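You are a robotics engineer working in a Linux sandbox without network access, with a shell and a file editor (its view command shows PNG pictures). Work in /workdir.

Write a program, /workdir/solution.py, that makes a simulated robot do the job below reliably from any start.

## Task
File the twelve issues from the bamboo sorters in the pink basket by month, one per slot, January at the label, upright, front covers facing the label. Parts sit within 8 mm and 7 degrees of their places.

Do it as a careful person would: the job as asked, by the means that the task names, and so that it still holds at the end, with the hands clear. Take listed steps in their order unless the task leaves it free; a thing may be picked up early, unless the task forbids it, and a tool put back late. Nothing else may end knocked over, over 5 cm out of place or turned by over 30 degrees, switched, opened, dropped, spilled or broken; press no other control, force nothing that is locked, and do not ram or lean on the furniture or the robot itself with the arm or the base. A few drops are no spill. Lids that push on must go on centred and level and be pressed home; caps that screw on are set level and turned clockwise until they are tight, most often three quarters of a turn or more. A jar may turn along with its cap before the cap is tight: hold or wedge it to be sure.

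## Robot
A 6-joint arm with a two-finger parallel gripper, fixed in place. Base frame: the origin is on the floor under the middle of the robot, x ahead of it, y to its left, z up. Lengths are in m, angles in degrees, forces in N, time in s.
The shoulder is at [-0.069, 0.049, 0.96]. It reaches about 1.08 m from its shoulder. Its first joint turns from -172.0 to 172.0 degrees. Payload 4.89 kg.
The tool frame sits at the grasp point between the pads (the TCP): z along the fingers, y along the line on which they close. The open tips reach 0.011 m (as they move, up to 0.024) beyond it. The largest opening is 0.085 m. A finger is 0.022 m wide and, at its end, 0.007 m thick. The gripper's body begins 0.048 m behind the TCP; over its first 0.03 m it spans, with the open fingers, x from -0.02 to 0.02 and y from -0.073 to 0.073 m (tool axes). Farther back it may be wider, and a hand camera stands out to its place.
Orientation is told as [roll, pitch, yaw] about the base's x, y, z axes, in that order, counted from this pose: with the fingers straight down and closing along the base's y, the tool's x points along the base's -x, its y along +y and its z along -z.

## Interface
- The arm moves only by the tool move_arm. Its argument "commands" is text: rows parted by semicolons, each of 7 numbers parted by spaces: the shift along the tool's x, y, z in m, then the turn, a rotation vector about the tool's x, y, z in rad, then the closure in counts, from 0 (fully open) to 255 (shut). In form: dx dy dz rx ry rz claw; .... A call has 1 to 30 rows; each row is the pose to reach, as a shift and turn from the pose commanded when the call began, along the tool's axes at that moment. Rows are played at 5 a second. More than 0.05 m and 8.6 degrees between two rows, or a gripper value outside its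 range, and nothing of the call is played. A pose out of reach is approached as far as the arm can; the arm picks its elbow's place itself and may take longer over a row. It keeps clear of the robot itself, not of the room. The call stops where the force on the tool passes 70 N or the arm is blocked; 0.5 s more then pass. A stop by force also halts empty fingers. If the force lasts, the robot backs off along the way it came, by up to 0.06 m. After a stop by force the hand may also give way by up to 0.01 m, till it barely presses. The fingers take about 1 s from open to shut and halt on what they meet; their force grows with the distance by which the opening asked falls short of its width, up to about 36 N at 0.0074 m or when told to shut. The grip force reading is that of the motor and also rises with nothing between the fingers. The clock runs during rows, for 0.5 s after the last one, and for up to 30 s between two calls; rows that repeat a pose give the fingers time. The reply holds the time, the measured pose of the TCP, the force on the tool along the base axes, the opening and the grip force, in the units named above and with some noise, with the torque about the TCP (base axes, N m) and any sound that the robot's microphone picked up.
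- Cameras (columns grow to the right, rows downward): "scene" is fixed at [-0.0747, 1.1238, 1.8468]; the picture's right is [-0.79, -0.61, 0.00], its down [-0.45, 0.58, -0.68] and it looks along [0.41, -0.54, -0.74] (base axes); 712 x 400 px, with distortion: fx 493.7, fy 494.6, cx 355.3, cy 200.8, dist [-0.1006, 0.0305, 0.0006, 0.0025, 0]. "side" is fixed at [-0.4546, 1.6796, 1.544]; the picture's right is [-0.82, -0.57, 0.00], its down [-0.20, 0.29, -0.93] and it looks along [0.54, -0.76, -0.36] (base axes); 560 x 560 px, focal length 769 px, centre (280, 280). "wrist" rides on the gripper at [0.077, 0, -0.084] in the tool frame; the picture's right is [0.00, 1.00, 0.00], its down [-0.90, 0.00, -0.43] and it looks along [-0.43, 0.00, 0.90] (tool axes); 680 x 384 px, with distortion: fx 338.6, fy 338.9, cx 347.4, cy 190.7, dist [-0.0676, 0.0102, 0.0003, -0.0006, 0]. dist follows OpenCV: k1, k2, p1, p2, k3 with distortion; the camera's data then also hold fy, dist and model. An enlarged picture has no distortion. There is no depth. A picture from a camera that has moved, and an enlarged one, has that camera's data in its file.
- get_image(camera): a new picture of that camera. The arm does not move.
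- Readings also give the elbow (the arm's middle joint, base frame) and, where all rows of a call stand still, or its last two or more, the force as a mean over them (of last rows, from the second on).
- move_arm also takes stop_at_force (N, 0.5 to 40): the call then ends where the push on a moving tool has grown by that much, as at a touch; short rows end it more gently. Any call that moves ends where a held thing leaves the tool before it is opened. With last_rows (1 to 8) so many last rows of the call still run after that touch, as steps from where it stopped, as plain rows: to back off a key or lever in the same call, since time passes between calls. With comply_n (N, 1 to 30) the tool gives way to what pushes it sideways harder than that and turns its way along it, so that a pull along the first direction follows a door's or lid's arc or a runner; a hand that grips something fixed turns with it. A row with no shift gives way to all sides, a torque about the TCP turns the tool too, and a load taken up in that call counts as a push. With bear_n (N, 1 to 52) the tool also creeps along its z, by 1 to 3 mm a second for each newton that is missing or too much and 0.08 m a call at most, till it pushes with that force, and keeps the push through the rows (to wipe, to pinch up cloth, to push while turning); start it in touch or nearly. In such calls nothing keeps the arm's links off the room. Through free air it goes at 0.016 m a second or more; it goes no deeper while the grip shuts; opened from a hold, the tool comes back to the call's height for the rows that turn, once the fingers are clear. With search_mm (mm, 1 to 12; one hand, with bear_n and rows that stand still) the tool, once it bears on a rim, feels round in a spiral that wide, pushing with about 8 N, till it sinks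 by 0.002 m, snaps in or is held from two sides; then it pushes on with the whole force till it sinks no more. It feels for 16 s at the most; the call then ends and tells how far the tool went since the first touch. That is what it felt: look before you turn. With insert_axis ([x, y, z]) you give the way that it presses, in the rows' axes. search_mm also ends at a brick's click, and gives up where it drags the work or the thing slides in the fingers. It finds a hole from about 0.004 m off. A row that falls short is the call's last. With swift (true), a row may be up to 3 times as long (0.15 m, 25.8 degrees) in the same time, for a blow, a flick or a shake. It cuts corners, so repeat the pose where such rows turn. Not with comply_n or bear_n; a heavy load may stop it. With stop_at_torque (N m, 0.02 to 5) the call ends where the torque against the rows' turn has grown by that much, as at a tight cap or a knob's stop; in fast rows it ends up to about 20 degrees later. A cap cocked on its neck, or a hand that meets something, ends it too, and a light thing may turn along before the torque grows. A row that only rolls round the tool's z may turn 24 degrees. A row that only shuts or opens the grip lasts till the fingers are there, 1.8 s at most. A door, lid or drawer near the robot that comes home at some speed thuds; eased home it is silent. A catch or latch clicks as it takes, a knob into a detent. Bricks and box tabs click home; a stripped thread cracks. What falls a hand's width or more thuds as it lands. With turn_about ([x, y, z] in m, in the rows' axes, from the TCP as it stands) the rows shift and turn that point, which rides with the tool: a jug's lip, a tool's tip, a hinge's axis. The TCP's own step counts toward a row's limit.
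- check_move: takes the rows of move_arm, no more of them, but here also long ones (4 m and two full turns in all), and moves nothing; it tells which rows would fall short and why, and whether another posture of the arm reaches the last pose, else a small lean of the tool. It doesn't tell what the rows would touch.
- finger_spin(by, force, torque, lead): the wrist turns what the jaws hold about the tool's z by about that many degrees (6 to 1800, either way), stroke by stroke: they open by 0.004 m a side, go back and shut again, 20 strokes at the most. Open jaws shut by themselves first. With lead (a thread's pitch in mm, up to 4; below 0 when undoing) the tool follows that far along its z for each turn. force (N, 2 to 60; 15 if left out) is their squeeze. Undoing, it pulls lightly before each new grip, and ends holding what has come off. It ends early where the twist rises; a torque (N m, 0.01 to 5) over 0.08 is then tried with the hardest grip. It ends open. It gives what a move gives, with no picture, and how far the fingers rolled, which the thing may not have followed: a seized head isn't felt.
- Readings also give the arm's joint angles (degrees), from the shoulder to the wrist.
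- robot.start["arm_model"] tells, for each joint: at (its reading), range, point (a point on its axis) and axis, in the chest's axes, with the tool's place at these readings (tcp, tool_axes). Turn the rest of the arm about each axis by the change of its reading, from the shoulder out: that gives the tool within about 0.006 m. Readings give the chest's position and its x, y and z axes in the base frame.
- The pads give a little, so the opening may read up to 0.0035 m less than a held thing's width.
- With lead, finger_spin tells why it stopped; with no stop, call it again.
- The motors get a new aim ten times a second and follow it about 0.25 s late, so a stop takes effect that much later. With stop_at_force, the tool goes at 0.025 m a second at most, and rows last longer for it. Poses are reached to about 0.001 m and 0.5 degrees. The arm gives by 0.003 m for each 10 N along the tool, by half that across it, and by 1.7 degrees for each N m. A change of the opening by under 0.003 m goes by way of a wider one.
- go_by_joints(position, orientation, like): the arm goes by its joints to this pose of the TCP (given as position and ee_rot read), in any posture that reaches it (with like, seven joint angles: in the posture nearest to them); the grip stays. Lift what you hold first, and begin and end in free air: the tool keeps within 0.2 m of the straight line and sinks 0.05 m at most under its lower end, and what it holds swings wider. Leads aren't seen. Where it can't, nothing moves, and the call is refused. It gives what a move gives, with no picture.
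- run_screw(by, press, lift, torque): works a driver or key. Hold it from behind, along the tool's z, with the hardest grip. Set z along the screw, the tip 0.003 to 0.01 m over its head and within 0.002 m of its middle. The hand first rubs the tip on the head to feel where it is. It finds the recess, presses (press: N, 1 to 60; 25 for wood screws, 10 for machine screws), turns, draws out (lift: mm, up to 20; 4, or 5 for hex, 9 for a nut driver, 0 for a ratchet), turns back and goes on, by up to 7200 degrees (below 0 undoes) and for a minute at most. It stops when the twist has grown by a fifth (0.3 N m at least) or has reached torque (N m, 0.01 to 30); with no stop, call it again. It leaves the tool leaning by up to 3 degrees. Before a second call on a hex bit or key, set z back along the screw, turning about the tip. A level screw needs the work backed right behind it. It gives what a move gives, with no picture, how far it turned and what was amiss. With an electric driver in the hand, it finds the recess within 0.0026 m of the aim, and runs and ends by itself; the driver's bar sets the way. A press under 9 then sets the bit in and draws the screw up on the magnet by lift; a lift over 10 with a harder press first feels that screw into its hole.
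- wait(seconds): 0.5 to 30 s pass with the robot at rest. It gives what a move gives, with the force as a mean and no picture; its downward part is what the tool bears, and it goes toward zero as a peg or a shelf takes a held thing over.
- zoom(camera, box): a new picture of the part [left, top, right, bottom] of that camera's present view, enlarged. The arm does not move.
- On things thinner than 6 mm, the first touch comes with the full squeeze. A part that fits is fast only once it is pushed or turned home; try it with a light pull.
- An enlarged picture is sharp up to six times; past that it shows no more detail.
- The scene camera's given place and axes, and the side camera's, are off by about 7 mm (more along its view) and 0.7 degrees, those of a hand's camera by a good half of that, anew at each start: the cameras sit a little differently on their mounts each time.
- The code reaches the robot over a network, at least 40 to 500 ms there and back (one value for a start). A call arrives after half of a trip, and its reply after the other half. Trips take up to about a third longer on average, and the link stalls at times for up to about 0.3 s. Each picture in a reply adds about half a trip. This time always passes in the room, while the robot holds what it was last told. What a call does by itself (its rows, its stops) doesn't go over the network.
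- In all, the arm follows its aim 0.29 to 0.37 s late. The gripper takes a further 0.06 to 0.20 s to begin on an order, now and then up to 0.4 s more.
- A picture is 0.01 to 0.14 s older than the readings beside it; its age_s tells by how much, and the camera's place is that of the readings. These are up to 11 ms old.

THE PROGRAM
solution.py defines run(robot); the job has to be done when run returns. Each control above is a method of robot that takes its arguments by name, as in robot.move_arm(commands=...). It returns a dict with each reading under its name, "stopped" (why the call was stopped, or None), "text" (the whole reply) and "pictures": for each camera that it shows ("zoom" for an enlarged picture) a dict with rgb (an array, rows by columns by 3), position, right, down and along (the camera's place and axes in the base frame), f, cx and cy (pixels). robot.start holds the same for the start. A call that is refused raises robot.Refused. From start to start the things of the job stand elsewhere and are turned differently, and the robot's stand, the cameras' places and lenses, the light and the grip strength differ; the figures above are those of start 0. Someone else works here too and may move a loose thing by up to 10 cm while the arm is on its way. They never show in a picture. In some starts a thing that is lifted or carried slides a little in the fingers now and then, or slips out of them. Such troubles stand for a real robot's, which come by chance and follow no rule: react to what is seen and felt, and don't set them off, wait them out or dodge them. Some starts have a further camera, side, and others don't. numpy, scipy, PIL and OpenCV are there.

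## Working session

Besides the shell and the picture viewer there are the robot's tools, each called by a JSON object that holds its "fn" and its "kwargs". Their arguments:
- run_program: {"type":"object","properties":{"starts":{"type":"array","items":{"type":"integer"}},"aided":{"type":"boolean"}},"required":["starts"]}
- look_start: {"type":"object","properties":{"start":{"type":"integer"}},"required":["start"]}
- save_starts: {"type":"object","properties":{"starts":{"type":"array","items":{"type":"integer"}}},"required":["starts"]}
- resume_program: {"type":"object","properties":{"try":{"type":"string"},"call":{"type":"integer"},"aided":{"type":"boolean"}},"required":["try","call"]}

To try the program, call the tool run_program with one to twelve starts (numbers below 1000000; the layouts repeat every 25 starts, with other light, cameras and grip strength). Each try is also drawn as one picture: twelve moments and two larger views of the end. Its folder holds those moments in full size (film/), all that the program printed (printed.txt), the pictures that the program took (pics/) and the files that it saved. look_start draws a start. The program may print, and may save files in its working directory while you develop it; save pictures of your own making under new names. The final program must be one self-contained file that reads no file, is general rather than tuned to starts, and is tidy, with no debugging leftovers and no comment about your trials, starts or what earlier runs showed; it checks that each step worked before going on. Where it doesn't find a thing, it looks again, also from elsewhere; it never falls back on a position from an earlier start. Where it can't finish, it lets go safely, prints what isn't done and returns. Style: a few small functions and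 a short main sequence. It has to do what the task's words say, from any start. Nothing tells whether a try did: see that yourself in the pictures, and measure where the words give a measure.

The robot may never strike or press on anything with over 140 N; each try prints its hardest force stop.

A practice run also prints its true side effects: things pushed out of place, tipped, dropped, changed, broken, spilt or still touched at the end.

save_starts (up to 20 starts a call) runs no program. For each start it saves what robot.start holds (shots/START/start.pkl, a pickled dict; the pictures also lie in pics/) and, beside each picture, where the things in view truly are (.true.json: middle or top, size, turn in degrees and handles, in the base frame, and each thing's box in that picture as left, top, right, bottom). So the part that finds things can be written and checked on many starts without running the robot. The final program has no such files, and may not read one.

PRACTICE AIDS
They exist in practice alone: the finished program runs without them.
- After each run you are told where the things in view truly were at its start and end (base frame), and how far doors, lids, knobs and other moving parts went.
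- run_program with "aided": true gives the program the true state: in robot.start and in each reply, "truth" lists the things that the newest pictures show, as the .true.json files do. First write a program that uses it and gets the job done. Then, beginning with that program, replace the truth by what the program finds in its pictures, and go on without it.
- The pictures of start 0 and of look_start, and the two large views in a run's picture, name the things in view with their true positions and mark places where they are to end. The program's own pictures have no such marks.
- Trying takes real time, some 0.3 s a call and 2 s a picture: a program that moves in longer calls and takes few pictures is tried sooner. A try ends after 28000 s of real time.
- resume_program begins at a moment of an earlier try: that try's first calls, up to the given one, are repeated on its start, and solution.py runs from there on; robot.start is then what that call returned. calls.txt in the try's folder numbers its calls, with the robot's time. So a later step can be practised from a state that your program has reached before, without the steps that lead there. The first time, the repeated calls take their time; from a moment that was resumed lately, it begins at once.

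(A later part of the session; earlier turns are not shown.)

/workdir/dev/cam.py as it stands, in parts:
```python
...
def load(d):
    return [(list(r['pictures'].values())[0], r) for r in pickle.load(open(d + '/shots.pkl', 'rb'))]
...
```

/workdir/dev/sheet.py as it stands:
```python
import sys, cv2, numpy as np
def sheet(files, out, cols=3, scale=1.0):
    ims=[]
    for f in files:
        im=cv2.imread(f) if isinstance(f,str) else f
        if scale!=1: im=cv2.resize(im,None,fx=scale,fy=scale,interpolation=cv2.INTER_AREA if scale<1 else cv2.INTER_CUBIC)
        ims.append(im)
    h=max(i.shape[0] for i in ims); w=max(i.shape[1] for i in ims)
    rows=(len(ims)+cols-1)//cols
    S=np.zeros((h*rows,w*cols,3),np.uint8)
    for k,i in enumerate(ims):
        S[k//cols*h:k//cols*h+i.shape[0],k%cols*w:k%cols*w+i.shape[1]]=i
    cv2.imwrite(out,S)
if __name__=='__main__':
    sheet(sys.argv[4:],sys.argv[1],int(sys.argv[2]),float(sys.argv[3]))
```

View /workdir/view/a.png

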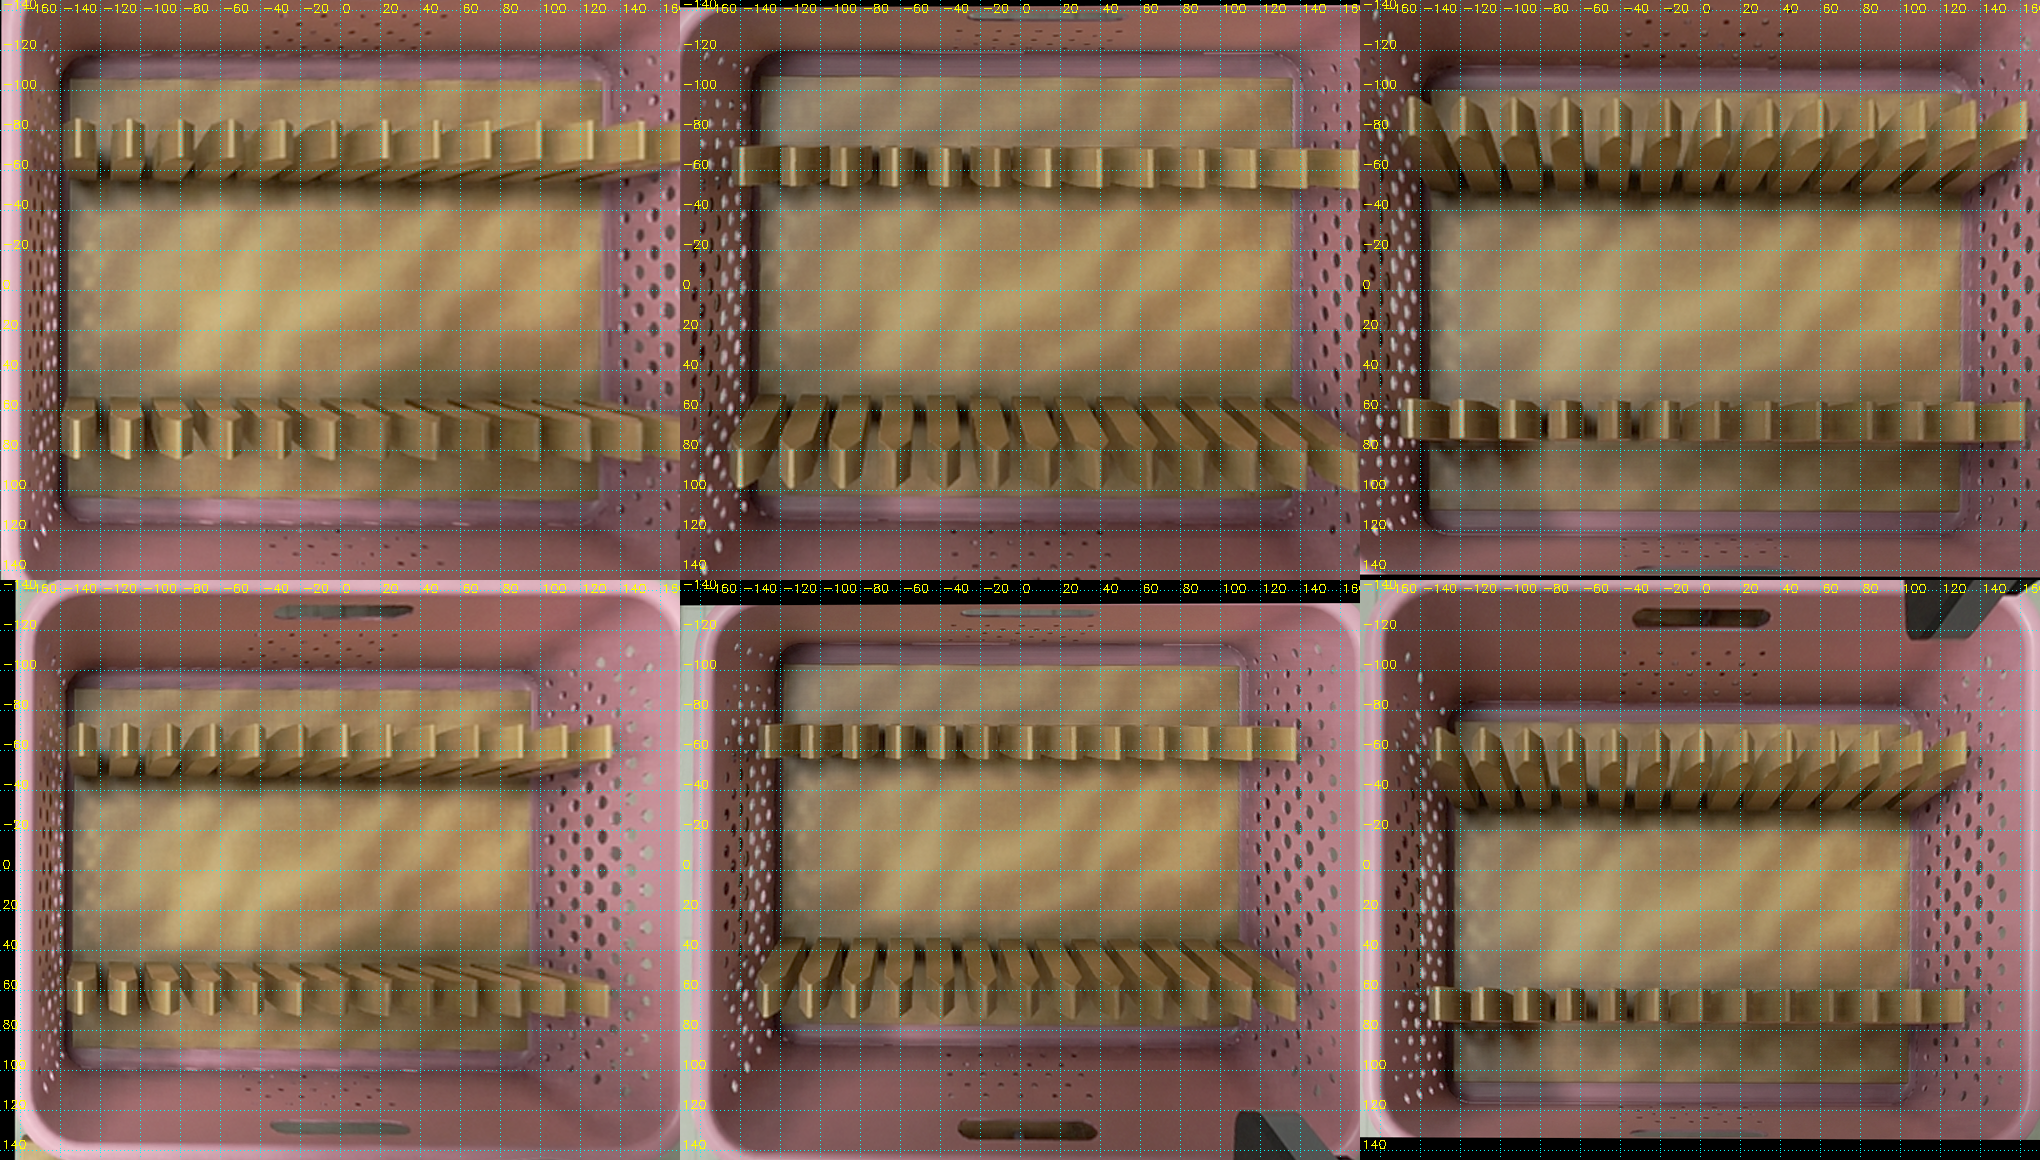

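View /workdir/view/b.png

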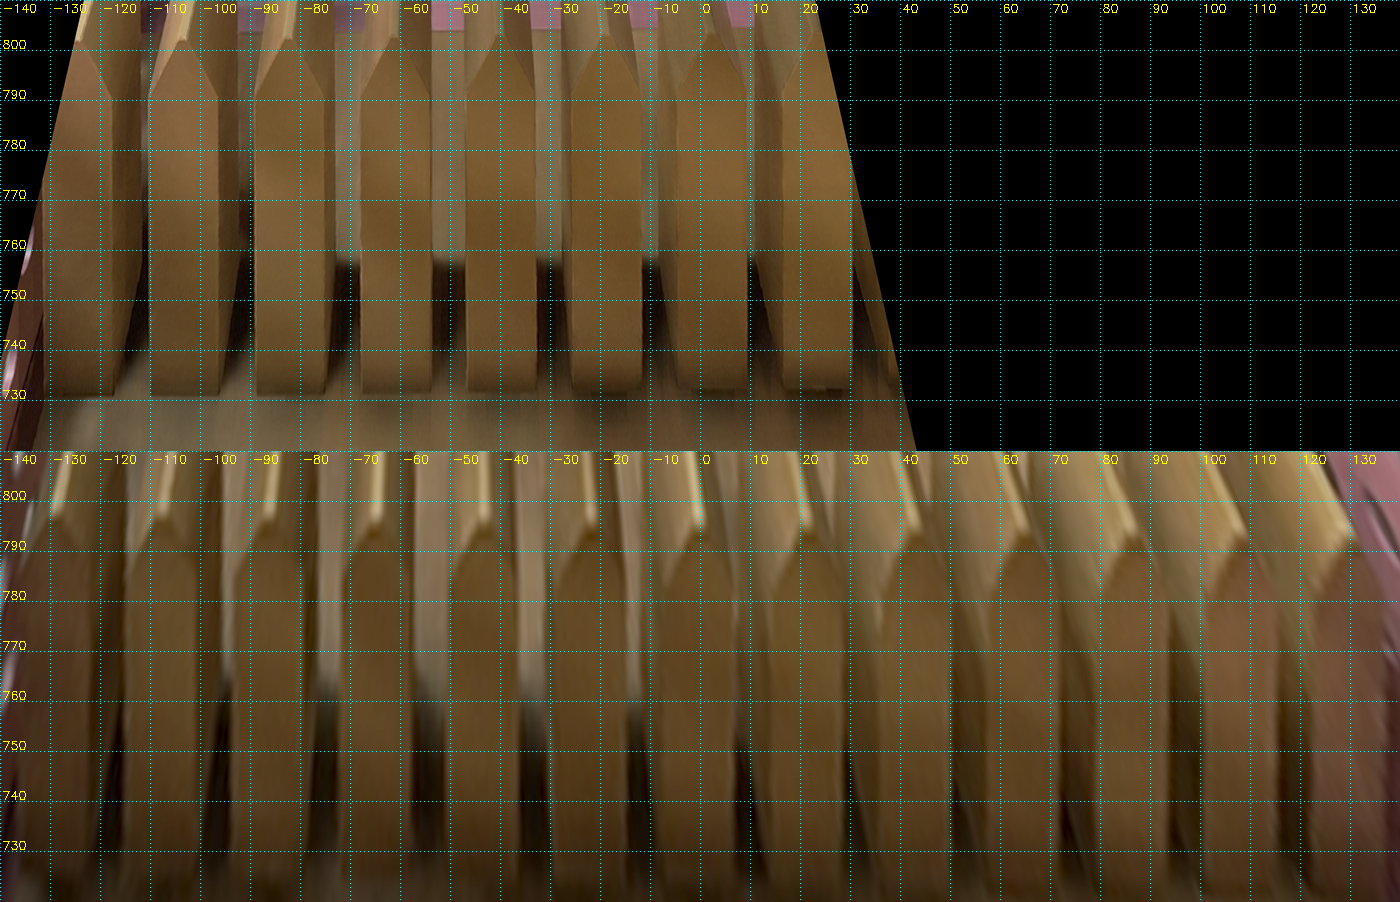

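```bash
cd /workdir; cat > dev/e3.py <<'E'
import numpy as np, cv2, pickle
from scipy.spatial.transform import Rotation as Rot

UP = np.array([0.0, 0.0, 1.0])
DOWN = np.diag([-1.0, 1.0, -1.0])
SHOULDER = np.array([0.06, 0.0, 0.96])
HEIGHT, PITCH = 0.275, 0.021
DEPTH = 0.004

def turn(axis, degrees):
    return Rot.from_rotvec(np.asarray(axis, float) * np.radians(degrees)).as_matrix()

def heading(yaw):
    return np.array([np.cos(np.radians(yaw)), np.sin(np.radians(yaw)), 0.0])

def stretch(p, R):
    w = p - 0.242 * R[:, 2] - SHOULDER
    q = np.degrees(np.arctan2(w[1], w[0]) - np.arcsin(0.134 / np.hypot(w[0], w[1])))
    side = heading(q + 90)
    link = np.cross(R[:, 2], side)
    return np.linalg.norm(w - 0.134 * side - 0.1 * link / np.linalg.norm(link))

def pose(pivot, yaw, above=0.0, tilt=0.0, limit=0.809):
    axis = np.cross(pivot - SHOULDER, UP); axis /= np.linalg.norm(axis)
    for lean in np.arange(0, 45, 0.2):
        L = turn(axis, lean)
        p, R = pivot + L @ UP * above, L @ turn(UP, yaw) @ DOWN @ turn([0, 1, 0], tilt)
        if stretch(p, R) < limit:
            break
    return p, R

class Arm:
    def __init__(s, robot):
        s.r = robot; s.last = robot.start; s.claw = 0; s.sync()
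    def sync(s):
        s.p = np.array(s.last['position']); s.R = Rot.from_euler('xyz', s.last['ee_rot'], degrees=True).as_matrix() @ DOWN
    def go(s, way, claw=None, step=0.045, spin=8.0, tag='', **kw):
        if claw is not None: s.claw = claw
        rows = []; p0, R0 = s.p, s.R
        for p, R in way:
            rv = Rot.from_matrix(R0.T @ R).as_rotvec()
            n = max(1, int(np.ceil(max(np.linalg.norm(p - p0) / step, np.degrees(np.linalg.norm(rv)) / spin))))
            rows += [(p0 + (p - p0) * k / n, R0 @ Rot.from_rotvec(rv * k / n).as_matrix()) for k in range(1, n + 1)]
            p0, R0 = p, R
        while rows:
            part, rows = rows[:30], rows[30:]
            txt = '; '.join(' '.join('%.5f' % v for v in [*(s.R.T @ (p - s.p)), *Rot.from_matrix(s.R.T @ R).as_rotvec()]) + ' %d' % s.claw for p, R in part)
            s.last = s.r.move_arm(commands=txt, **kw)
            if s.last['stopped']:
                print('  STOP', tag, s.last['stopped'], '| aim', part[-1][0].round(4), 'at', s.last['position'], s.last['contact_force'], s.last['wrist_torque'], s.last['finger_gap'])
                s.sync()
                return False
            s.p, s.R = part[-1]
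        e = np.array(s.last['position']) - s.p
        extra = [l for l in s.last['text'].split('\n') if not l.startswith(('time', 'position', 'ee_rot', 'contact', 'wrist_t', 'finger_gap', 'grip_f', 'joint', 'elbow', 'chest'))]
        print(' ', tag, s.last['time'], 'at', s.p.round(4), 'err', (e * 1000).round(1), s.last['ee_rot'], 'elbow', s.last['joint angles'][3], 'F', s.last['contact_force'], 'T', s.last['wrist_torque'], s.last['finger_gap'], s.last['grip_force'], extra or '')
        return True
    def stay(s, n, **kw):
        return s.go([(s.p, s.R)] * n, **kw)

def line(a, b, ya, yb, above, step=0.02):
    n = max(1, int(np.ceil(max(np.linalg.norm(b - a) / step, abs(yb - ya) / 7.5))))
    return [pose(a + (b - a) * k / n, ya + (yb - ya) * k / n, above) for k in range(1, n + 1)]

def at(p, z):
    return np.array([p[0], p[1], z])

SHOTS = []
def snap(robot, cam='wrist', tag=''):
    r = robot.get_image(camera=cam)
    r['tag'] = tag
    SHOTS.append(r)
    return r

def basket_of(truth):
    b = [t for t in truth if t['name'] == 'slotted basket'][0]
    return np.array(b['centre']), b['yaw']

def shift(a, c, yaw, d):
    rim = at(c - heading(yaw + 90) * 0.151, 0.818)
    a.go([pose(at(a.p, 1.1), yaw), pose(at(rim, 1.1), yaw), pose(rim + UP * 0.05, yaw)], claw=150, tag='over rim')
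    a.go([pose(rim + UP * 0.002, yaw)], stop_at_force=6, tag='rim')
    a.stay(1, claw=255, tag='grip')
    a.go([pose(rim + UP * 0.002 + d, yaw)], step=0.008, tag='shift')
    a.stay(2, claw=150, tag='open')
    a.go([pose(at(a.p, 1.1), yaw)], tag='up')

def run(robot):
    try:
        job(robot)
    finally:
        pickle.dump(SHOTS, open('shots.pkl', 'wb'))

def job(robot):
    a = Arm(robot)
    T = robot.start['truth']
    c, yaw = basket_of(T)
    mags = [t for t in T if t['name'] == 'monthly issue']
    months = [7, 2, 11, 4, 9, 5, 10, 1, 6, 12, 3, 8]
    a.go([(at(a.p, 1.12), a.R)])
    a.go([pose(at(c, 1.12), yaw)])
    ty = yaw
    far = np.linalg.norm((c + heading(yaw + 90) * 0.1155 - SHOULDER)[:2])
    pulled = max(0, far - 0.855)
    if pulled > 0.005:
        shift(a, c, yaw, -heading(yaw + 90) * pulled)
    above = HEIGHT - DEPTH
    for month in range(12, 0, -1):
        m = mags[months.index(month)]
        T = snap(robot, 'scene')['truth']
        near = [t for t in T if t['name'] == 'monthly issue']
        m2 = min(near, key=lambda t: np.linalg.norm(np.subtract(t['centre'], m['centre'])))
        print('MONTH', month, m['centre'], m['yaw'], 'now', m2['centre'], m2['yaw'], 'basket', [(t['centre'], t['yaw']) for t in T if t['name'] == 'slotted basket'])
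        try:
            c, yaw = basket_of(T)
        except IndexError:
            pass
        u = heading(yaw + 90)
        flip = m['yaw'] > 45
        my = m['yaw'] - 180 * flip
        g = my + 180 * flip
        foot = at(m['centre'], 0.732); top = at(foot, 1.007) + heading(my + 90) * 0.002
        a.go(line(at(a.p, 1.06), at(top - 0.035 * heading(g), 1.055), ty, g, 0, 0.045), claw=190, tag='over')
        snap(robot, tag='pre %d' % month)
        a.go([pose(at(top, 1.045), g)], tag='over2')
        a.go(line(at(top, 1.045), top - UP * DEPTH, g, g, 0, 0.01), stop_at_force=5, tag='down')
        a.stay(1, claw=255, tag='grip')
        slot = at(c + u * (month - 6.5) * PITCH, 0.732)
        front = slot - u * 0.04
        ok = a.go(line(foot, at(foot, 0.81), g, g, above, 0.01) + line(at(foot, 0.81), at(foot, 1.05), g, g, above), tag='lift')
        ok = ok and a.stay(10, tag='weigh')
        ok = ok and a.go(line(at(foot, 1.05), at(front, 1.05), g, yaw, above, 0.03), tag='carry')
        ok = ok and a.go(line(at(front, 1.05), at(front, 0.86), yaw, yaw, above) + line(at(front, 0.86), at(slot, 0.83), yaw, yaw, above), tag='lower')
        if not ok:
            snap(robot, 'scene'); snap(robot)
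            print('LOST', SHOTS[-2]['truth'])
            return
        a.stay(10, tag='weigh')
        snap(robot, tag='hold %d' % month)
        a.go(line(at(slot, 0.83), at(slot, 0.728), yaw, yaw, above, 0.005), stop_at_force=5, tag='insert')
        a.stay(3, tag='seated')
        a.stay(2, claw=222, tag='open')
        a.go(line(a.p, at(a.p, 1.06), yaw, yaw, 0), step=0.015, tag='up')
        snap(robot, tag='placed %d' % month)
        ty = yaw
        if pulled > 0.005 and far - (13 - month) * PITCH < 0.855:
            shift(a, c, yaw, u * pulled); pulled = 0
    T = snap(robot, 'scene')['truth']
    c, yaw = basket_of(T)
    for t in T:
        d = np.array(t['centre']) - c
        print(t['name'], 'slot %.2f v %.1f' % (d @ heading(yaw + 90) / PITCH + 6.5, 1000 * d @ heading(yaw)), t['centre'][2], t['yaw'] - yaw, t['tilt'])
E
cp dev/e3.py solution.py
```

```text
(no output)
```

{"fn": "run_program", "kwargs": {"starts": [4], "aided": true}}

```text
start 4: the program ran to its end; ended at 565 s after 219 calls; force stops 0; side effects: none; picture: runs/006_start4/film.png
truly, at the start (base frame, m): slotted basket middle [0.664, 0.527, 0.769], turned -46.0 degrees; monthly issue middle [0.349, 0.615, 0.87], turned -45.0 degrees; monthly issue middle [0.375, 0.637, 0.87], turned -45.0 degrees; monthly issue middle [0.399, 0.661, 0.87], turned 135.0 degrees; monthly issue middle [0.421, 0.687, 0.87], turned 135.0 degrees; monthly issue middle [0.45, 0.706, 0.87], turned -45.0 degrees; monthly issue middle [0.472, 0.733, 0.87], turned -45.0 degrees; monthly issue middle [0.761, 0.209, 0.87], turned -35.0 degrees; monthly issue middle [0.781, 0.237, 0.87], turned -35.0 degrees; monthly issue middle [0.805, 0.261, 0.87], turned 145.0 degrees;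 monthly issue middle [0.825, 0.289, 0.87], turned -35.0 degrees; monthly issue middle [0.844, 0.317, 0.87], turned -35.0 degrees; monthly issue middle [0.861, 0.347, 0.87], turned -35.0 degrees; bamboo sorter middle [0.414, 0.675, 0.757], turned -45.0 degrees
truly, at the end (base frame, m): slotted basket middle [0.664, 0.525, 0.769], turned -46.0 degrees; monthly issue middle [0.672, 0.532, 0.866], turned -46.0 degrees; monthly issue middle [0.598, 0.46, 0.867], turned -46.0 degrees; monthly issue middle [0.731, 0.592, 0.866], turned -46.0 degrees; monthly issue middle [0.626, 0.488, 0.866], turned -46.0 degrees; monthly issue middle [0.7, 0.559, 0.867], turned -46.0 degrees; monthly issue middle [0.644, 0.504, 0.867], turned -46.0 degrees; monthly issue middle [0.718, 0.576, 0.866], turned -46.0 degrees; monthly issue middle [0.583, 0.447, 0.866], turned -46.0 degrees; monthly issue middle [0.657, 0.518, 0.866], turned -46.0 degrees; monthly issue middle [0.749, 0.607, 0.867], turned -46.0 degrees; monthly issue middle [0.611, 0.474, 0.866], turned -46.0 degrees; monthly issue middle [0.688, 0.55, 0.867], turned -46.0 degrees; bamboo sorter middle [0.414, 0.675, 0.757], turned -45.0 degrees; bamboo sorter middle [0.811, 0.274, 0.757], turned -35.0 degrees
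truly, parts that move: front half of issue eighteen turns from 0 (shut) to 178 (open) degrees: -0 at the start, -0 to -0 on the way, -0 at the end; parcel scale tare button slides from 0 (shut) to 2 (open) mm: -0 at the start, -0 to -0 on the way, -0 at the end
[0.7821 0.2386 1.003 ] err [0.8 0.7 2. ] [-0.2, 0.1, -35.2] elbow 59.0 F [0.4, 0.3, -0.6] T [-0.03, 0.03, 0.01] 0.0221 0.2 
  grip 532.9 at [0.7821 0.2386 1.003 ] err [0.6 0.5 2.1] [-0.7, 0.1, -35.0] elbow 58.6 F [-0.1, -1.5, 0.4] T [-0.19, 0.15, 0.09] 0.0053 35.3 ['mean force: [-0.43, -0.64, 0.13]']
  lift 538.2 at [0.739  0.2232 1.3174] err [0.3 1.6 1.4] [7.3, -5.7, -35.5] elbow 14.4 F [-0.2, 0.1, -1.1] T [-0.04, 0.07, 0.03] 0.0049 35.1 
  weigh 541.3 at [0.739  0.2232 1.3174] err [0.3 1.7 1. ] [7.3, -5.7, -35.5] elbow 14.3 F [-0.2, -0.8, -2.0] T [-0.01, 0.05, -0.02] 0.0049 35.1 ['mean force: [0.2, 0.12, -1.78]']
  carry 544.5 at [0.5521 0.417  1.321 ] err [1.5 1.  0.5] [-0.2, -0.2, -46.0] elbow 19.1 F [-0.7, -0.6, -1.2] T [-0.04, -0.03, -0.03] 0.0049 34.9 
  lower 548.4 at [0.5809 0.4448 1.101 ] err [0.8 0.  0.5] [-0.2, -0.2, -46.1] elbow 64.9 F [-0.1, 0.9, -1.4] T [0.01, 0.0, 0.03] 0.0049 34.8 
  weigh 551.5 at [0.5809 0.4448 1.101 ] err [0.6 0.1 0.8] [-0.2, -0.2, -46.1] elbow 64.8 F [-0.5, 0.0, -1.7] T [-0.02, 0.02, -0.05] 0.0049 34.2 ['mean force: [0.11, -0.02, -1.6]']
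  STOP insert stopped in row 21: the force on the tool changed by as much as was asked; the commanded pose now lies on the row's line, as far along as the tool got | aim [0.5809 0.4448 0.999 ] at [0.5812, 0.4451, 1.0023] [-0.6, 0.9, -1.3] [-0.01, -0.02, 0.0] 0.0049
  seated 559.6 at [0.5812 0.4451 1.0023] err [0.1 0.  0.2] [-0.2, -0.2, -46.0] elbow 76.9 F [-0.1, -0.3, -1.9] T [-0.02, 0.0, 0.02] 0.0049 34.9 ['mean force: [0.24, -0.19, -1.83]']
  open 561.5 at [0.5812 0.4451 1.0023] err [0.  0.  0.1] [-0.2, -0.2, -46.0] elbow 76.9 F [-0.2, -0.2, 0.2] T [-0.01, -0.05, -0.02] 0.0107 0.0 ['mean force: [0.04, 0.01, -0.41]']
  up 563.8 at [0.5812 0.4451 1.06  ] err [0.3 0.3 0.5] [-0.2, -0.2, -46.0] elbow 70.4 F [-0.7, 0.1, 0.4] T [0.03, 0.02, 0.08] 0.0107 0.1 
slotted basket slot 6.50 v 0.0 0.769 0.0 0
monthly issue slot 7.01 v 0.5 0.866 0.0 0
monthly issue slot 2.09 v 0.9 0.867 0.0 1
monthly issue slot 11.01 v -1.7 0.866 0.0 0
monthly issue slot 3.97 v 0.2 0.866 0.0 0
monthly issue slot 8.86 v 0.6 0.867 0.0 1
monthly issue slot 5.12 v 1.2 0.867 0.0 1
monthly issue slot 10.04 v 0.8 0.866 0.0 0
monthly issue slot 1.15 v -0.2 0.866 0.0 2
monthly issue slot 6.03 v 0.2 0.866 0.0 0
monthly issue slot 12.12 v 0.1 0.867 0.0 1
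monthly issue slot 3.00 v -0.1 0.866 0.0 0
monthly issue slot 8.15 v -1.3 0.867 0.0 1
bamboo sorter slot 2.90 v -281.6 0.757 1.0 0
bamboo sorter slot 3.23 v 282.7 0.757 11.0 0
```

```bash
cd /workdir; d=$(ls -d runs/*start4 | tail -1); head -70 $d/printed.txt | cut -c1-230
```

```text
   1.2 at [0.3051 0.4771 1.12  ] err [-0.1 -0.1  0.4] [0.0, 0.0, 0.0] elbow 89.4 F [0.2, 0.9, -0.1] T [0.0, -0.02, -0.03] 0.0852 0.1 
   4.1 at [0.664 0.527 1.12 ] err [ 0.5 -0.7 -0.4] [-0.3, 0.1, -46.0] elbow 23.6 F [0.3, 0.5, -1.1] T [0.0, 0.01, -0.01] 0.0852 0.1 
  over rim 7.4 at [0.5554 0.4221 0.868 ] err [ 1.  -0.2 -0.2] [-0.1, -0.2, -45.9] elbow 93.9 F [0.7, -0.3, -0.7] T [-0.01, 0.0, -0.01] 0.0359 0.0 
  rim 10.4 at [0.5554 0.4221 0.82  ] err [-0.5 -0.7  0. ] [0.0, -0.2, -45.9] elbow 96.3 F [0.1, -0.2, 0.1] T [0.02, 0.01, 0.0] 0.0359 0.0 
  grip 12.3 at [0.5554 0.4221 0.82  ] err [0.2 0.2 0.4] [0.7, -0.2, -45.8] elbow 96.7 F [2.7, 2.4, 0.4] T [0.23, -0.3, 0.04] 0.012 36.5 ['mean force: [1.29, 1.36, 0.25]']
  shift 15.1 at [0.5108 0.3791 0.82  ] err [1.1 1.6 0.5] [1.3, -0.2, -45.9] elbow 108.1 F [5.4, 4.3, -0.8] T [0.45, -0.44, 0.18] 0.0115 36.9 
  open 17.4 at [0.5108 0.3791 0.82  ] err [1.  1.6 0.5] [1.2, -0.4, -45.9] elbow 108.0 F [0.2, -0.2, 1.0] T [0.0, 0.0, 0.01] 0.0355 0.1 ['mean force: [0.1, -0.21, 0.15]']
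  up 19.9 at [0.5108 0.3791 1.1   ] err [-0.2 -1.1  0.2] [0.1, -0.3, -45.9] elbow 84.0 F [0.1, 0.6, 0.2] T [-0.01, -0.02, 0.01] 0.0355 0.1 
MONTH 12 [0.825, 0.289, 0.87] -35.0 now [0.825, 0.289, 0.87] -35.0 basket [([0.621, 0.485, 0.769], -46.0)]
  over 23.3 at [0.7975 0.3107 1.055 ] err [-0.2 -0.  -1. ] [0.1, 0.3, -35.1] elbow 40.5 F [-0.1, 0.1, 0.1] T [0.04, 0.02, 0.02] 0.0212 0.0 
  over2 25.4 at [0.8261 0.2906 1.045 ] err [ 0.7  0.1 -0.2] [0.2, 0.2, -35.1] elbow 34.3 F [-0.5, 0.9, 0.2] T [0.0, 0.02, -0.01] 0.0212 0.0 
  down 28.2 at [0.8261 0.2906 1.003 ] err [-0.1  0.2  0. ] [0.2, 0.2, -35.2] elbow 41.8 F [0.0, 0.1, -1.1] T [0.02, -0.02, 0.01] 0.0212 0.1 
  grip 30.1 at [0.8261 0.2906 1.003 ] err [-0.4 -0.1  0. ] [-0.3, 0.2, -35.0] elbow 41.2 F [-0.8, -2.2, 0.6] T [-0.23, 0.16, 0.11] 0.0053 34.8 ['mean force: [-0.27, -0.83, 0.3]']
  lift 35.3 at [0.762  0.2652 1.3125] err [-0.6 -0.6 -0.7] [11.9, -8.0, -35.9] elbow 17.5 F [0.5, 0.6, -1.2] T [-0.02, 0.03, 0.01] 0.0047 35.1 
  weigh 38.4 at [0.762  0.2652 1.3125] err [-0.7  0.   0. ] [11.9, -8.0, -35.9] elbow 17.3 F [-0.3, -0.2, -1.6] T [0.02, 0.05, 0.03] 0.0047 34.9 ['mean force: [0.17, -0.05, -1.77]']
  carry 41.7 at [0.6246 0.4931 1.3125] err [-0.2 -0.8  0.2] [14.3, -0.6, -45.8] elbow 17.3 F [-0.3, -0.2, -1.1] T [0.01, 0.05, 0.0] 0.0047 34.0 
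  lower 45.5 at [0.692  0.5546 1.1005] err [ 0.6 -0.2  0.4] [3.2, 0.0, -46.0] elbow 15.4 F [1.2, 0.1, -1.9] T [-0.03, -0.01, 0.0] 0.0047 34.4 
  weigh 48.6 at [0.692  0.5546 1.1005] err [ 0.4 -0.1  0.1] [3.3, 0.0, -46.0] elbow 15.8 F [1.2, -0.7, -1.7] T [-0.01, 0.01, 0.01] 0.0047 34.2 ['mean force: [0.0, 0.02, -1.91]']
  insert 54.6 at [0.7041 0.5652 0.999 ] err [ 0.4 -0.4  1. ] [-0.1, 0.1, -46.0] elbow 24.4 F [-0.2, -0.7, 1.5] T [0.06, 0.12, 0.01] 0.0047 35.0 
  seated 56.3 at [0.7041 0.5652 0.999 ] err [ 0.4 -0.4  1. ] [-0.1, 0.1, -46.0] elbow 24.4 F [0.5, -1.2, 2.1] T [0.08, 0.08, 0.04] 0.0047 34.5 ['mean force: [0.72, -0.86, 2.21]']
  open 58.9 at [0.7041 0.5652 0.999 ] err [ 0.3 -0.5  1. ] [-0.1, 0.1, -46.0] elbow 24.5 F [-0.1, -0.1, -0.4] T [-0.02, 0.0, -0.02] 0.0107 0.0 ['mean force: [-0.04, 0.19, -0.18]']
  up 61.6 at [0.7041 0.5652 1.06  ] err [-0.1 -0.   0. ] [2.7, 0.0, -46.0] elbow 16.7 F [0.1, 0.2, 0.3] T [0.02, 0.02, 0.01] 0.0107 0.1 
MONTH 11 [0.399, 0.661, 0.87] 135.0 now [0.399, 0.661, 0.87] 135.0 basket [([0.621, 0.485, 0.769], -46.0)]
  over 69.1 at [0.4252 0.6377 1.055 ] err [ 0.7 -0.2  0.6] [-0.1, 0.1, 135.0] elbow 59.9 F [0.1, 0.0, -0.1] T [0.0, 0.02, -0.02] 0.0221 0.1 
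  over2 71.0 at [0.4004 0.6624 1.045 ] err [ 0.1 -0.9  0.1] [0.0, 0.1, 134.9] elbow 58.9 F [-0.1, 0.5, -0.6] T [-0.03, -0.01, -0.01] 0.0221 0.0 
  down 73.8 at [0.4004 0.6624 1.003 ] err [-0.3 -0.2  0.1] [0.0, 0.0, 134.9] elbow 63.9 F [0.0, 0.7, 0.0] T [-0.02, 0.01, 0.0] 0.0221 0.1 
  grip 75.8 at [0.4004 0.6624 1.003 ] err [-0.2 -0.1  0.4] [-0.1, 0.0, 134.9] elbow 64.0 F [0.2, 0.1, -0.2] T [0.08, -0.01, 0.02] 0.0049 34.9 ['mean force: [0.18, 0.25, -0.08]']
  lift 81.0 at [0.3818 0.6274 1.3184] err [ 0.  -0.7 -0.4] [-7.5, -2.3, 135.1] elbow 16.5 F [0.6, 0.6, -2.3] T [-0.04, 0.05, -0.01] 0.0049 34.4 
  weigh 84.0 at [0.3818 0.6274 1.3184] err [-0.1 -0.8 -0.3] [-7.5, -2.3, 135.1] elbow 16.5 F [-0.1, 0.0, -2.5] T [-0.02, 0.0, -0.01] 0.0049 34.5 ['mean force: [0.16, -0.02, -1.5]']
  carry 90.5 at [0.6156 0.484  1.3145] err [ 0.4 -0.3  0.4] [12.5, -0.6, -46.0] elbow 16.4 F [0.7, 0.1, -1.5] T [-0.03, 0.05, 0.03] 0.0049 34.6 
  lower 94.2 at [0.684  0.5463 1.1009] err [ 0.1 -1.   0.5] [1.3, -0.2, -45.9] elbow 16.9 F [0.6, 0.0, -1.7] T [-0.04, 0.02, 0.0] 0.0049 35.2 
  weigh 97.3 at [0.684  0.5463 1.1009] err [ 0.1 -1.1  0.7] [1.3, -0.2, -45.9] elbow 16.9 F [-0.9, -0.7, -2.3] T [-0.01, 0.01, 0.0] 0.0049 34.1 ['mean force: [-0.11, 0.05, -1.83]']
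  insert 103.4 at [0.689  0.5506 0.999 ] err [-0.4 -0.1  1.3] [0.1, 0.0, -45.9] elbow 36.0 F [0.9, -0.2, 0.0] T [0.07, 0.06, 0.0] 0.0049 34.5 
  seated 105.1 at [0.689  0.5506 0.999 ] err [-0.4 -0.2  1.3] [0.1, 0.0, -45.9] elbow 36.0 F [0.1, 0.0, 0.9] T [0.01, 0.02, 0.02] 0.0049 34.6 ['mean force: [-0.27, 0.34, 1.16]']
  open 106.8 at [0.689  0.5506 0.999 ] err [-0.5 -0.2  0.3] [0.1, 0.0, -45.9] elbow 36.2 F [0.0, -0.1, 0.4] T [0.01, -0.02, 0.01] 0.0107 0.1 ['mean force: [0.14, -0.11, 0.28]']
  up 109.6 at [0.689  0.5506 1.06  ] err [-0.3 -0.4  0.4] [0.1, 0.0, -45.9] elbow 22.8 F [0.7, -0.6, 0.4] T [0.03, 0.0, -0.02] 0.0107 0.1 
MONTH 10 [0.761, 0.209, 0.87] -35.0 now [0.762, 0.209, 0.87] -35.0 basket [([0.621, 0.485, 0.769], -46.0)]
  over 114.8 at [0.7335 0.2307 1.055 ] err [ 0.   0.4 -0.9] [0.0, 0.2, -35.2] elbow 65.3 F [-1.1, 0.8, -0.6] T [0.02, -0.03, -0.02] 0.022 0.0 
  over2 116.9 at [0.7621 0.2106 1.045 ] err [-0.   0.6 -0.3] [0.0, 0.0, -35.2] elbow 61.7 F [-0.4, 0.1, 0.3] T [-0.02, 0.0, 0.01] 0.022 0.1 
  down 120.7 at [0.7621 0.2106 1.003 ] err [ 0.2  0.6 -0.2] [0.0, -0.1, -35.2] elbow 66.7 F [0.3, -0.1, 0.0] T [0.03, 0.02, -0.02] 0.022 0.1 
  grip 122.6 at [0.7621 0.2106 1.003 ] err [-0.2 -0.6 -0.1] [-0.4, 0.0, -35.0] elbow 66.4 F [-1.4, -0.4, 0.2] T [-0.16, 0.13, 0.04] 0.0053 34.6 ['mean force: [-1.02, -0.02, 0.32]']
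  lift 127.7 at [0.7294 0.1996 1.319 ] err [ 0.3 -1.   0.6] [5.4, -4.1, -35.4] elbow 14.5 F [0.0, 0.9, -2.2] T [0.05, 0.04, 0.0] 0.0047 34.8 
  weigh 130.8 at [0.7294 0.1996 1.319 ] err [ 0.6 -0.8  0.4] [5.4, -4.1, -35.3] elbow 14.5 F [0.7, 0.6, -1.3] T [-0.01, 0.02, 0.0] 0.0047 34.3 ['mean force: [-0.03, 0.09, -1.65]']
  carry 134.2 at [0.6068 0.475  1.3162] err [-0.4  0.1 -0.6] [10.9, -0.7, -45.9] elbow 18.1 F [-0.7, 0.0, -1.7] T [-0.06, 0.05, 0.0] 0.0047 35.2 
  lower 137.9 at [0.6739 0.5361 1.101 ] err [-0.2 -0.6  0.4] [0.1, 0.1, -45.8] elbow 23.0 F [0.2, -0.4, -1.7] T [-0.01, -0.01, 0.01] 0.0047 34.7 
  weigh 141.1 at [0.6739 0.5361 1.101 ] err [-0.3 -0.7  0.8] [0.2, 0.0, -45.8] elbow 23.1 F [-0.3, 0.6, -2.4] T [-0.03, 0.02, -0.01] 0.0047 34.4 ['mean force: [-0.01, 0.0, -1.74]']
  insert 147.1 at [0.6739 0.5361 0.999 ] err [ 0.4 -0.6  0.9] [0.1, -0.1, -45.8] elbow 44.0 F [0.8, 0.3, -0.6] T [-0.04, -0.03, -0.01] 0.0047 34.9 
  seated 148.8 at [0.6739 0.5361 0.999 ] err [ 0.3 -0.6  0.9] [0.1, -0.1, -45.8] elbow 44.0 F [0.3, 0.2, -0.6] T [-0.06, -0.01, 0.03] 0.0047 35.0 ['mean force: [-0.25, 0.07, -0.48]']
  open 150.5 at [0.6739 0.5361 0.999 ] err [ 0.4 -0.6 -0.1] [0.1, -0.1, -45.8] elbow 44.2 F [0.3, -0.1, 0.1] T [0.0, 0.0, -0.02] 0.0106 0.0 ['mean force: [0.07, -0.15, 0.13]']
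  up 153.2 at [0.6739 0.5361 1.06  ] err [ 0.  -0.8  0. ] [0.1, -0.1, -45.8] elbow 33.9 F [-0.2, 0.3, -0.8] T [0.0, 0.0, 0.02] 0.0106 0.0 
  over rim 157.5 at [0.5124 0.3801 0.868 ] err [-0.9 -0.4  0. ] [0.0, -0.1, -45.8] elbow 105.1 F [-0.1, -0.5, -0.4] T [0.01, 0.03, -0.01] 0.0351 0.1 
  rim 160.5 at [0.5124 0.3801 0.82  ] err [-0.2 -0.6 -0.6] [0.1, -0.1, -45.8] elbow 107.3 F [0.4, -0.3, -0.1] T [0.02, -0.03, 0.02] 0.0351 0.1 
  grip 162.4 at [0.5124 0.3801 0.82  ] err [ 0.2 -0.1 -0.5] [0.7, -0.1, -45.8] elbow 107.7 F [-1.8, -1.0, -0.3] T [0.25, -0.27, -0.04] 0.0119 36.8 ['mean force: [-0.06, 0.23, 0.03]']
  shift 165.1 at [0.557  0.4231 0.82  ] err [-1.8 -2.2 -0.3] [0.8, -0.1, -45.9] elbow 97.0 F [-7.4, -7.7, 1.0] T [0.29, -0.48, -0.18] 0.0119 37.1 
  open 167.9 at [0.557  0.4231 0.82  ] err [-1.9 -2.1 -0.2] [1.3, -0.3, -45.9] elbow 97.5 F [-0.5, 0.4, 0.1] T [0.03, 0.03, 0.02] 0.0351 0.2 ['mean force: [-0.15, -0.1, -0.05]']
  up 170.4 at [0.557  0.4231 1.1   ] err [ 0.  -0.9 -0.8] [0.1, -0.1, -45.9] elbow 72.5 F [-0.8, -0.3, 0.2] T [0.02, -0.02, 0.0] 0.0351 0.0 
MONTH 9 [0.45, 0.706, 0.87] -45.0 now [0.45, 0.706, 0.87] -45.0 basket [([0.664, 0.525, 0.769], -46.0)]
  over 174.9 at [0.4267 0.7322 1.055 ] err [ 0.2 -1.7  0.3] [0.0, 0.1, -45.0] elbow 33.4 F [0.2, 0.5, 0.3] T [-0.01, -0.04, 0.01] 0.0212 0.0 
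  over2 177.7 at [0.4514 0.7074 1.045 ] err [-0.3 -0.7 -0.5] [0.0, 0.1, -45.0] elbow 39.4 F [0.5, -0.6, 0.3] T [0.0, 0.0, -0.02] 0.0212 0.0 
  down 180.6 at [0.4514 0.7074 1.003 ] err [-0.5  0.3  0.3] [0.0, 0.1, -45.0] elbow 45.6 F [-0.1, -0.4, -0.1] T [0.0, 0.01, 0.02] 0.0212 0.1 
  grip 182.5 at [0.4514 0.7074 1.003 ] err [-0.4  0.3  0.5] [0.1, 0.1, -45.0] elbow 45.7 F [-0.4, 0.0, 0.2] T [0.07, -0.01, -0.04] 0.0046 35.0 ['mean force: [-0.02, 0.13, 0.21]']
  lift 187.7 at [0.4196 0.651  1.3136] err [ 0.3 -0.2 -0.2] [12.8, 3.7, -44.6] elbow 16.3 F [0.1, -0.1, -0.8] T [-0.05, 0.03, -0.01] 0.0046 34.8 
  weigh 190.8 at [0.4196 0.651  1.3136] err [ 0.1 -0.1 -0.2] [12.8, 3.7, -44.6] elbow 16.3 F [0.1, -0.6, -1.9] T [-0.06, 0.06, -0.03] 0.0046 34.8 ['mean force: [-0.06, 0.09, -1.78]']
  carry 194.0 at [0.6235 0.4906 1.313 ] err [0.3 0.2 0.6] [13.9, -0.8, -46.2] elbow 16.1 F [-0.7, 0.2, -2.3] T [-0.02, 0.02, 0.0] 0.0046 34.8 
  lower 197.8 at [0.6911 0.5521 1.1006] err [-0.5  0.2 -0.2] [2.9, 0.0, -46.1] elbow 16.2 F [0.8, 0.6, -3.5] T [0.01, 0.04, 0.0] 0.0046 35.0 
  weigh 201.0 at [0.6911 0.5521 1.1006] err [-0.5  0.1 -0.1] [2.9, 0.0, -46.1] elbow 16.2 F [-0.1, 0.1, -1.0] T [0.0, 0.02, -0.01] 0.0046 35.0 ['mean force: [-0.09, -0.19, -1.7]']
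  insert 207.0 at [0.7018 0.5615 0.999 ] err [-0.4 -0.2  1.7] [0.2, 0.0, -46.1] elbow 27.7 F [0.3, -1.5, 1.5] T [0.08, 0.07, 0.02] 0.0046 34.7 
  seated 208.7 at [0.7018 0.5615 0.999 ] err [-0.4 -0.3  1.6] [0.2, 0.0, -46.1] elbow 27.8 F [0.5, -0.8, 1.9] T [0.03, 0.05, 0.0] 0.0046 34.7 ['mean force: [1.2, -0.65, 2.63]']
  open 211.4 at [0.7018 0.5615 0.999 ] err [-0.4 -0.4  1.6] [0.1, 0.0, -46.1] elbow 27.8 F [0.7, 0.1, -0.4] T [0.01, 0.01, -0.02] 0.011 0.0 ['mean force: [0.11, -0.25, -0.11]']
  up 214.1 at [0.7018 0.5615 1.06  ] err [ 0.2 -0.2 -0.5] [1.7, 0.0, -46.1] elbow 16.2 F [0.3, -0.1, -0.7] T [-0.03, 0.01, 0.0] 0.011 0.1 
```

View /workdir/runs/006_start4/film.png

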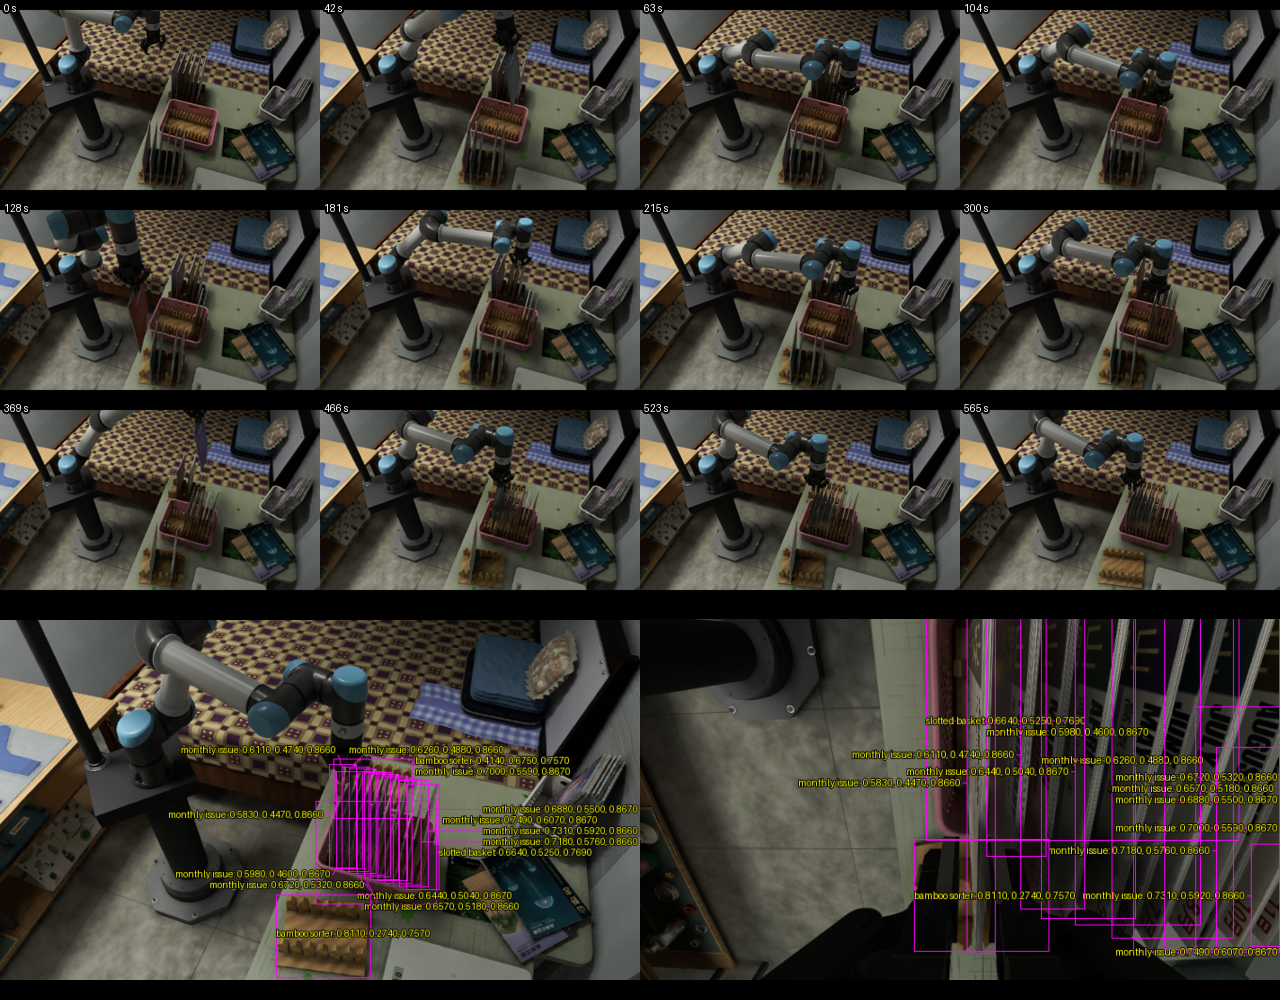

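```bash
cd /workdir; cat > dev/v.py <<'E'
import sys; sys.path.insert(0,'dev')
from cam import *
from sheet import sheet
S=load(sys.argv[1]); tags=sys.argv[2].split(',')
ims=[]
for t in tags:
    for p,r in S:
        if r.get('tag')==t:
            im=np.ascontiguousarray((255*(p['rgb']/255.)**0.75).astype(np.uint8)[...,::-1]); cv2.putText(im,t,(5,20),0,0.6,(0,255,255),2); ims.append(im)
sheet(ims,'view/a.png',3,float(sys.argv[3]) if len(sys.argv)>3 else 1)
E
python3 dev/v.py runs/006_start4 "pre 12,pre 11,pre 8,hold 12,hold 6,hold 1,placed 12,placed 6,placed 1" 0.85
```

```text
(no output)
```

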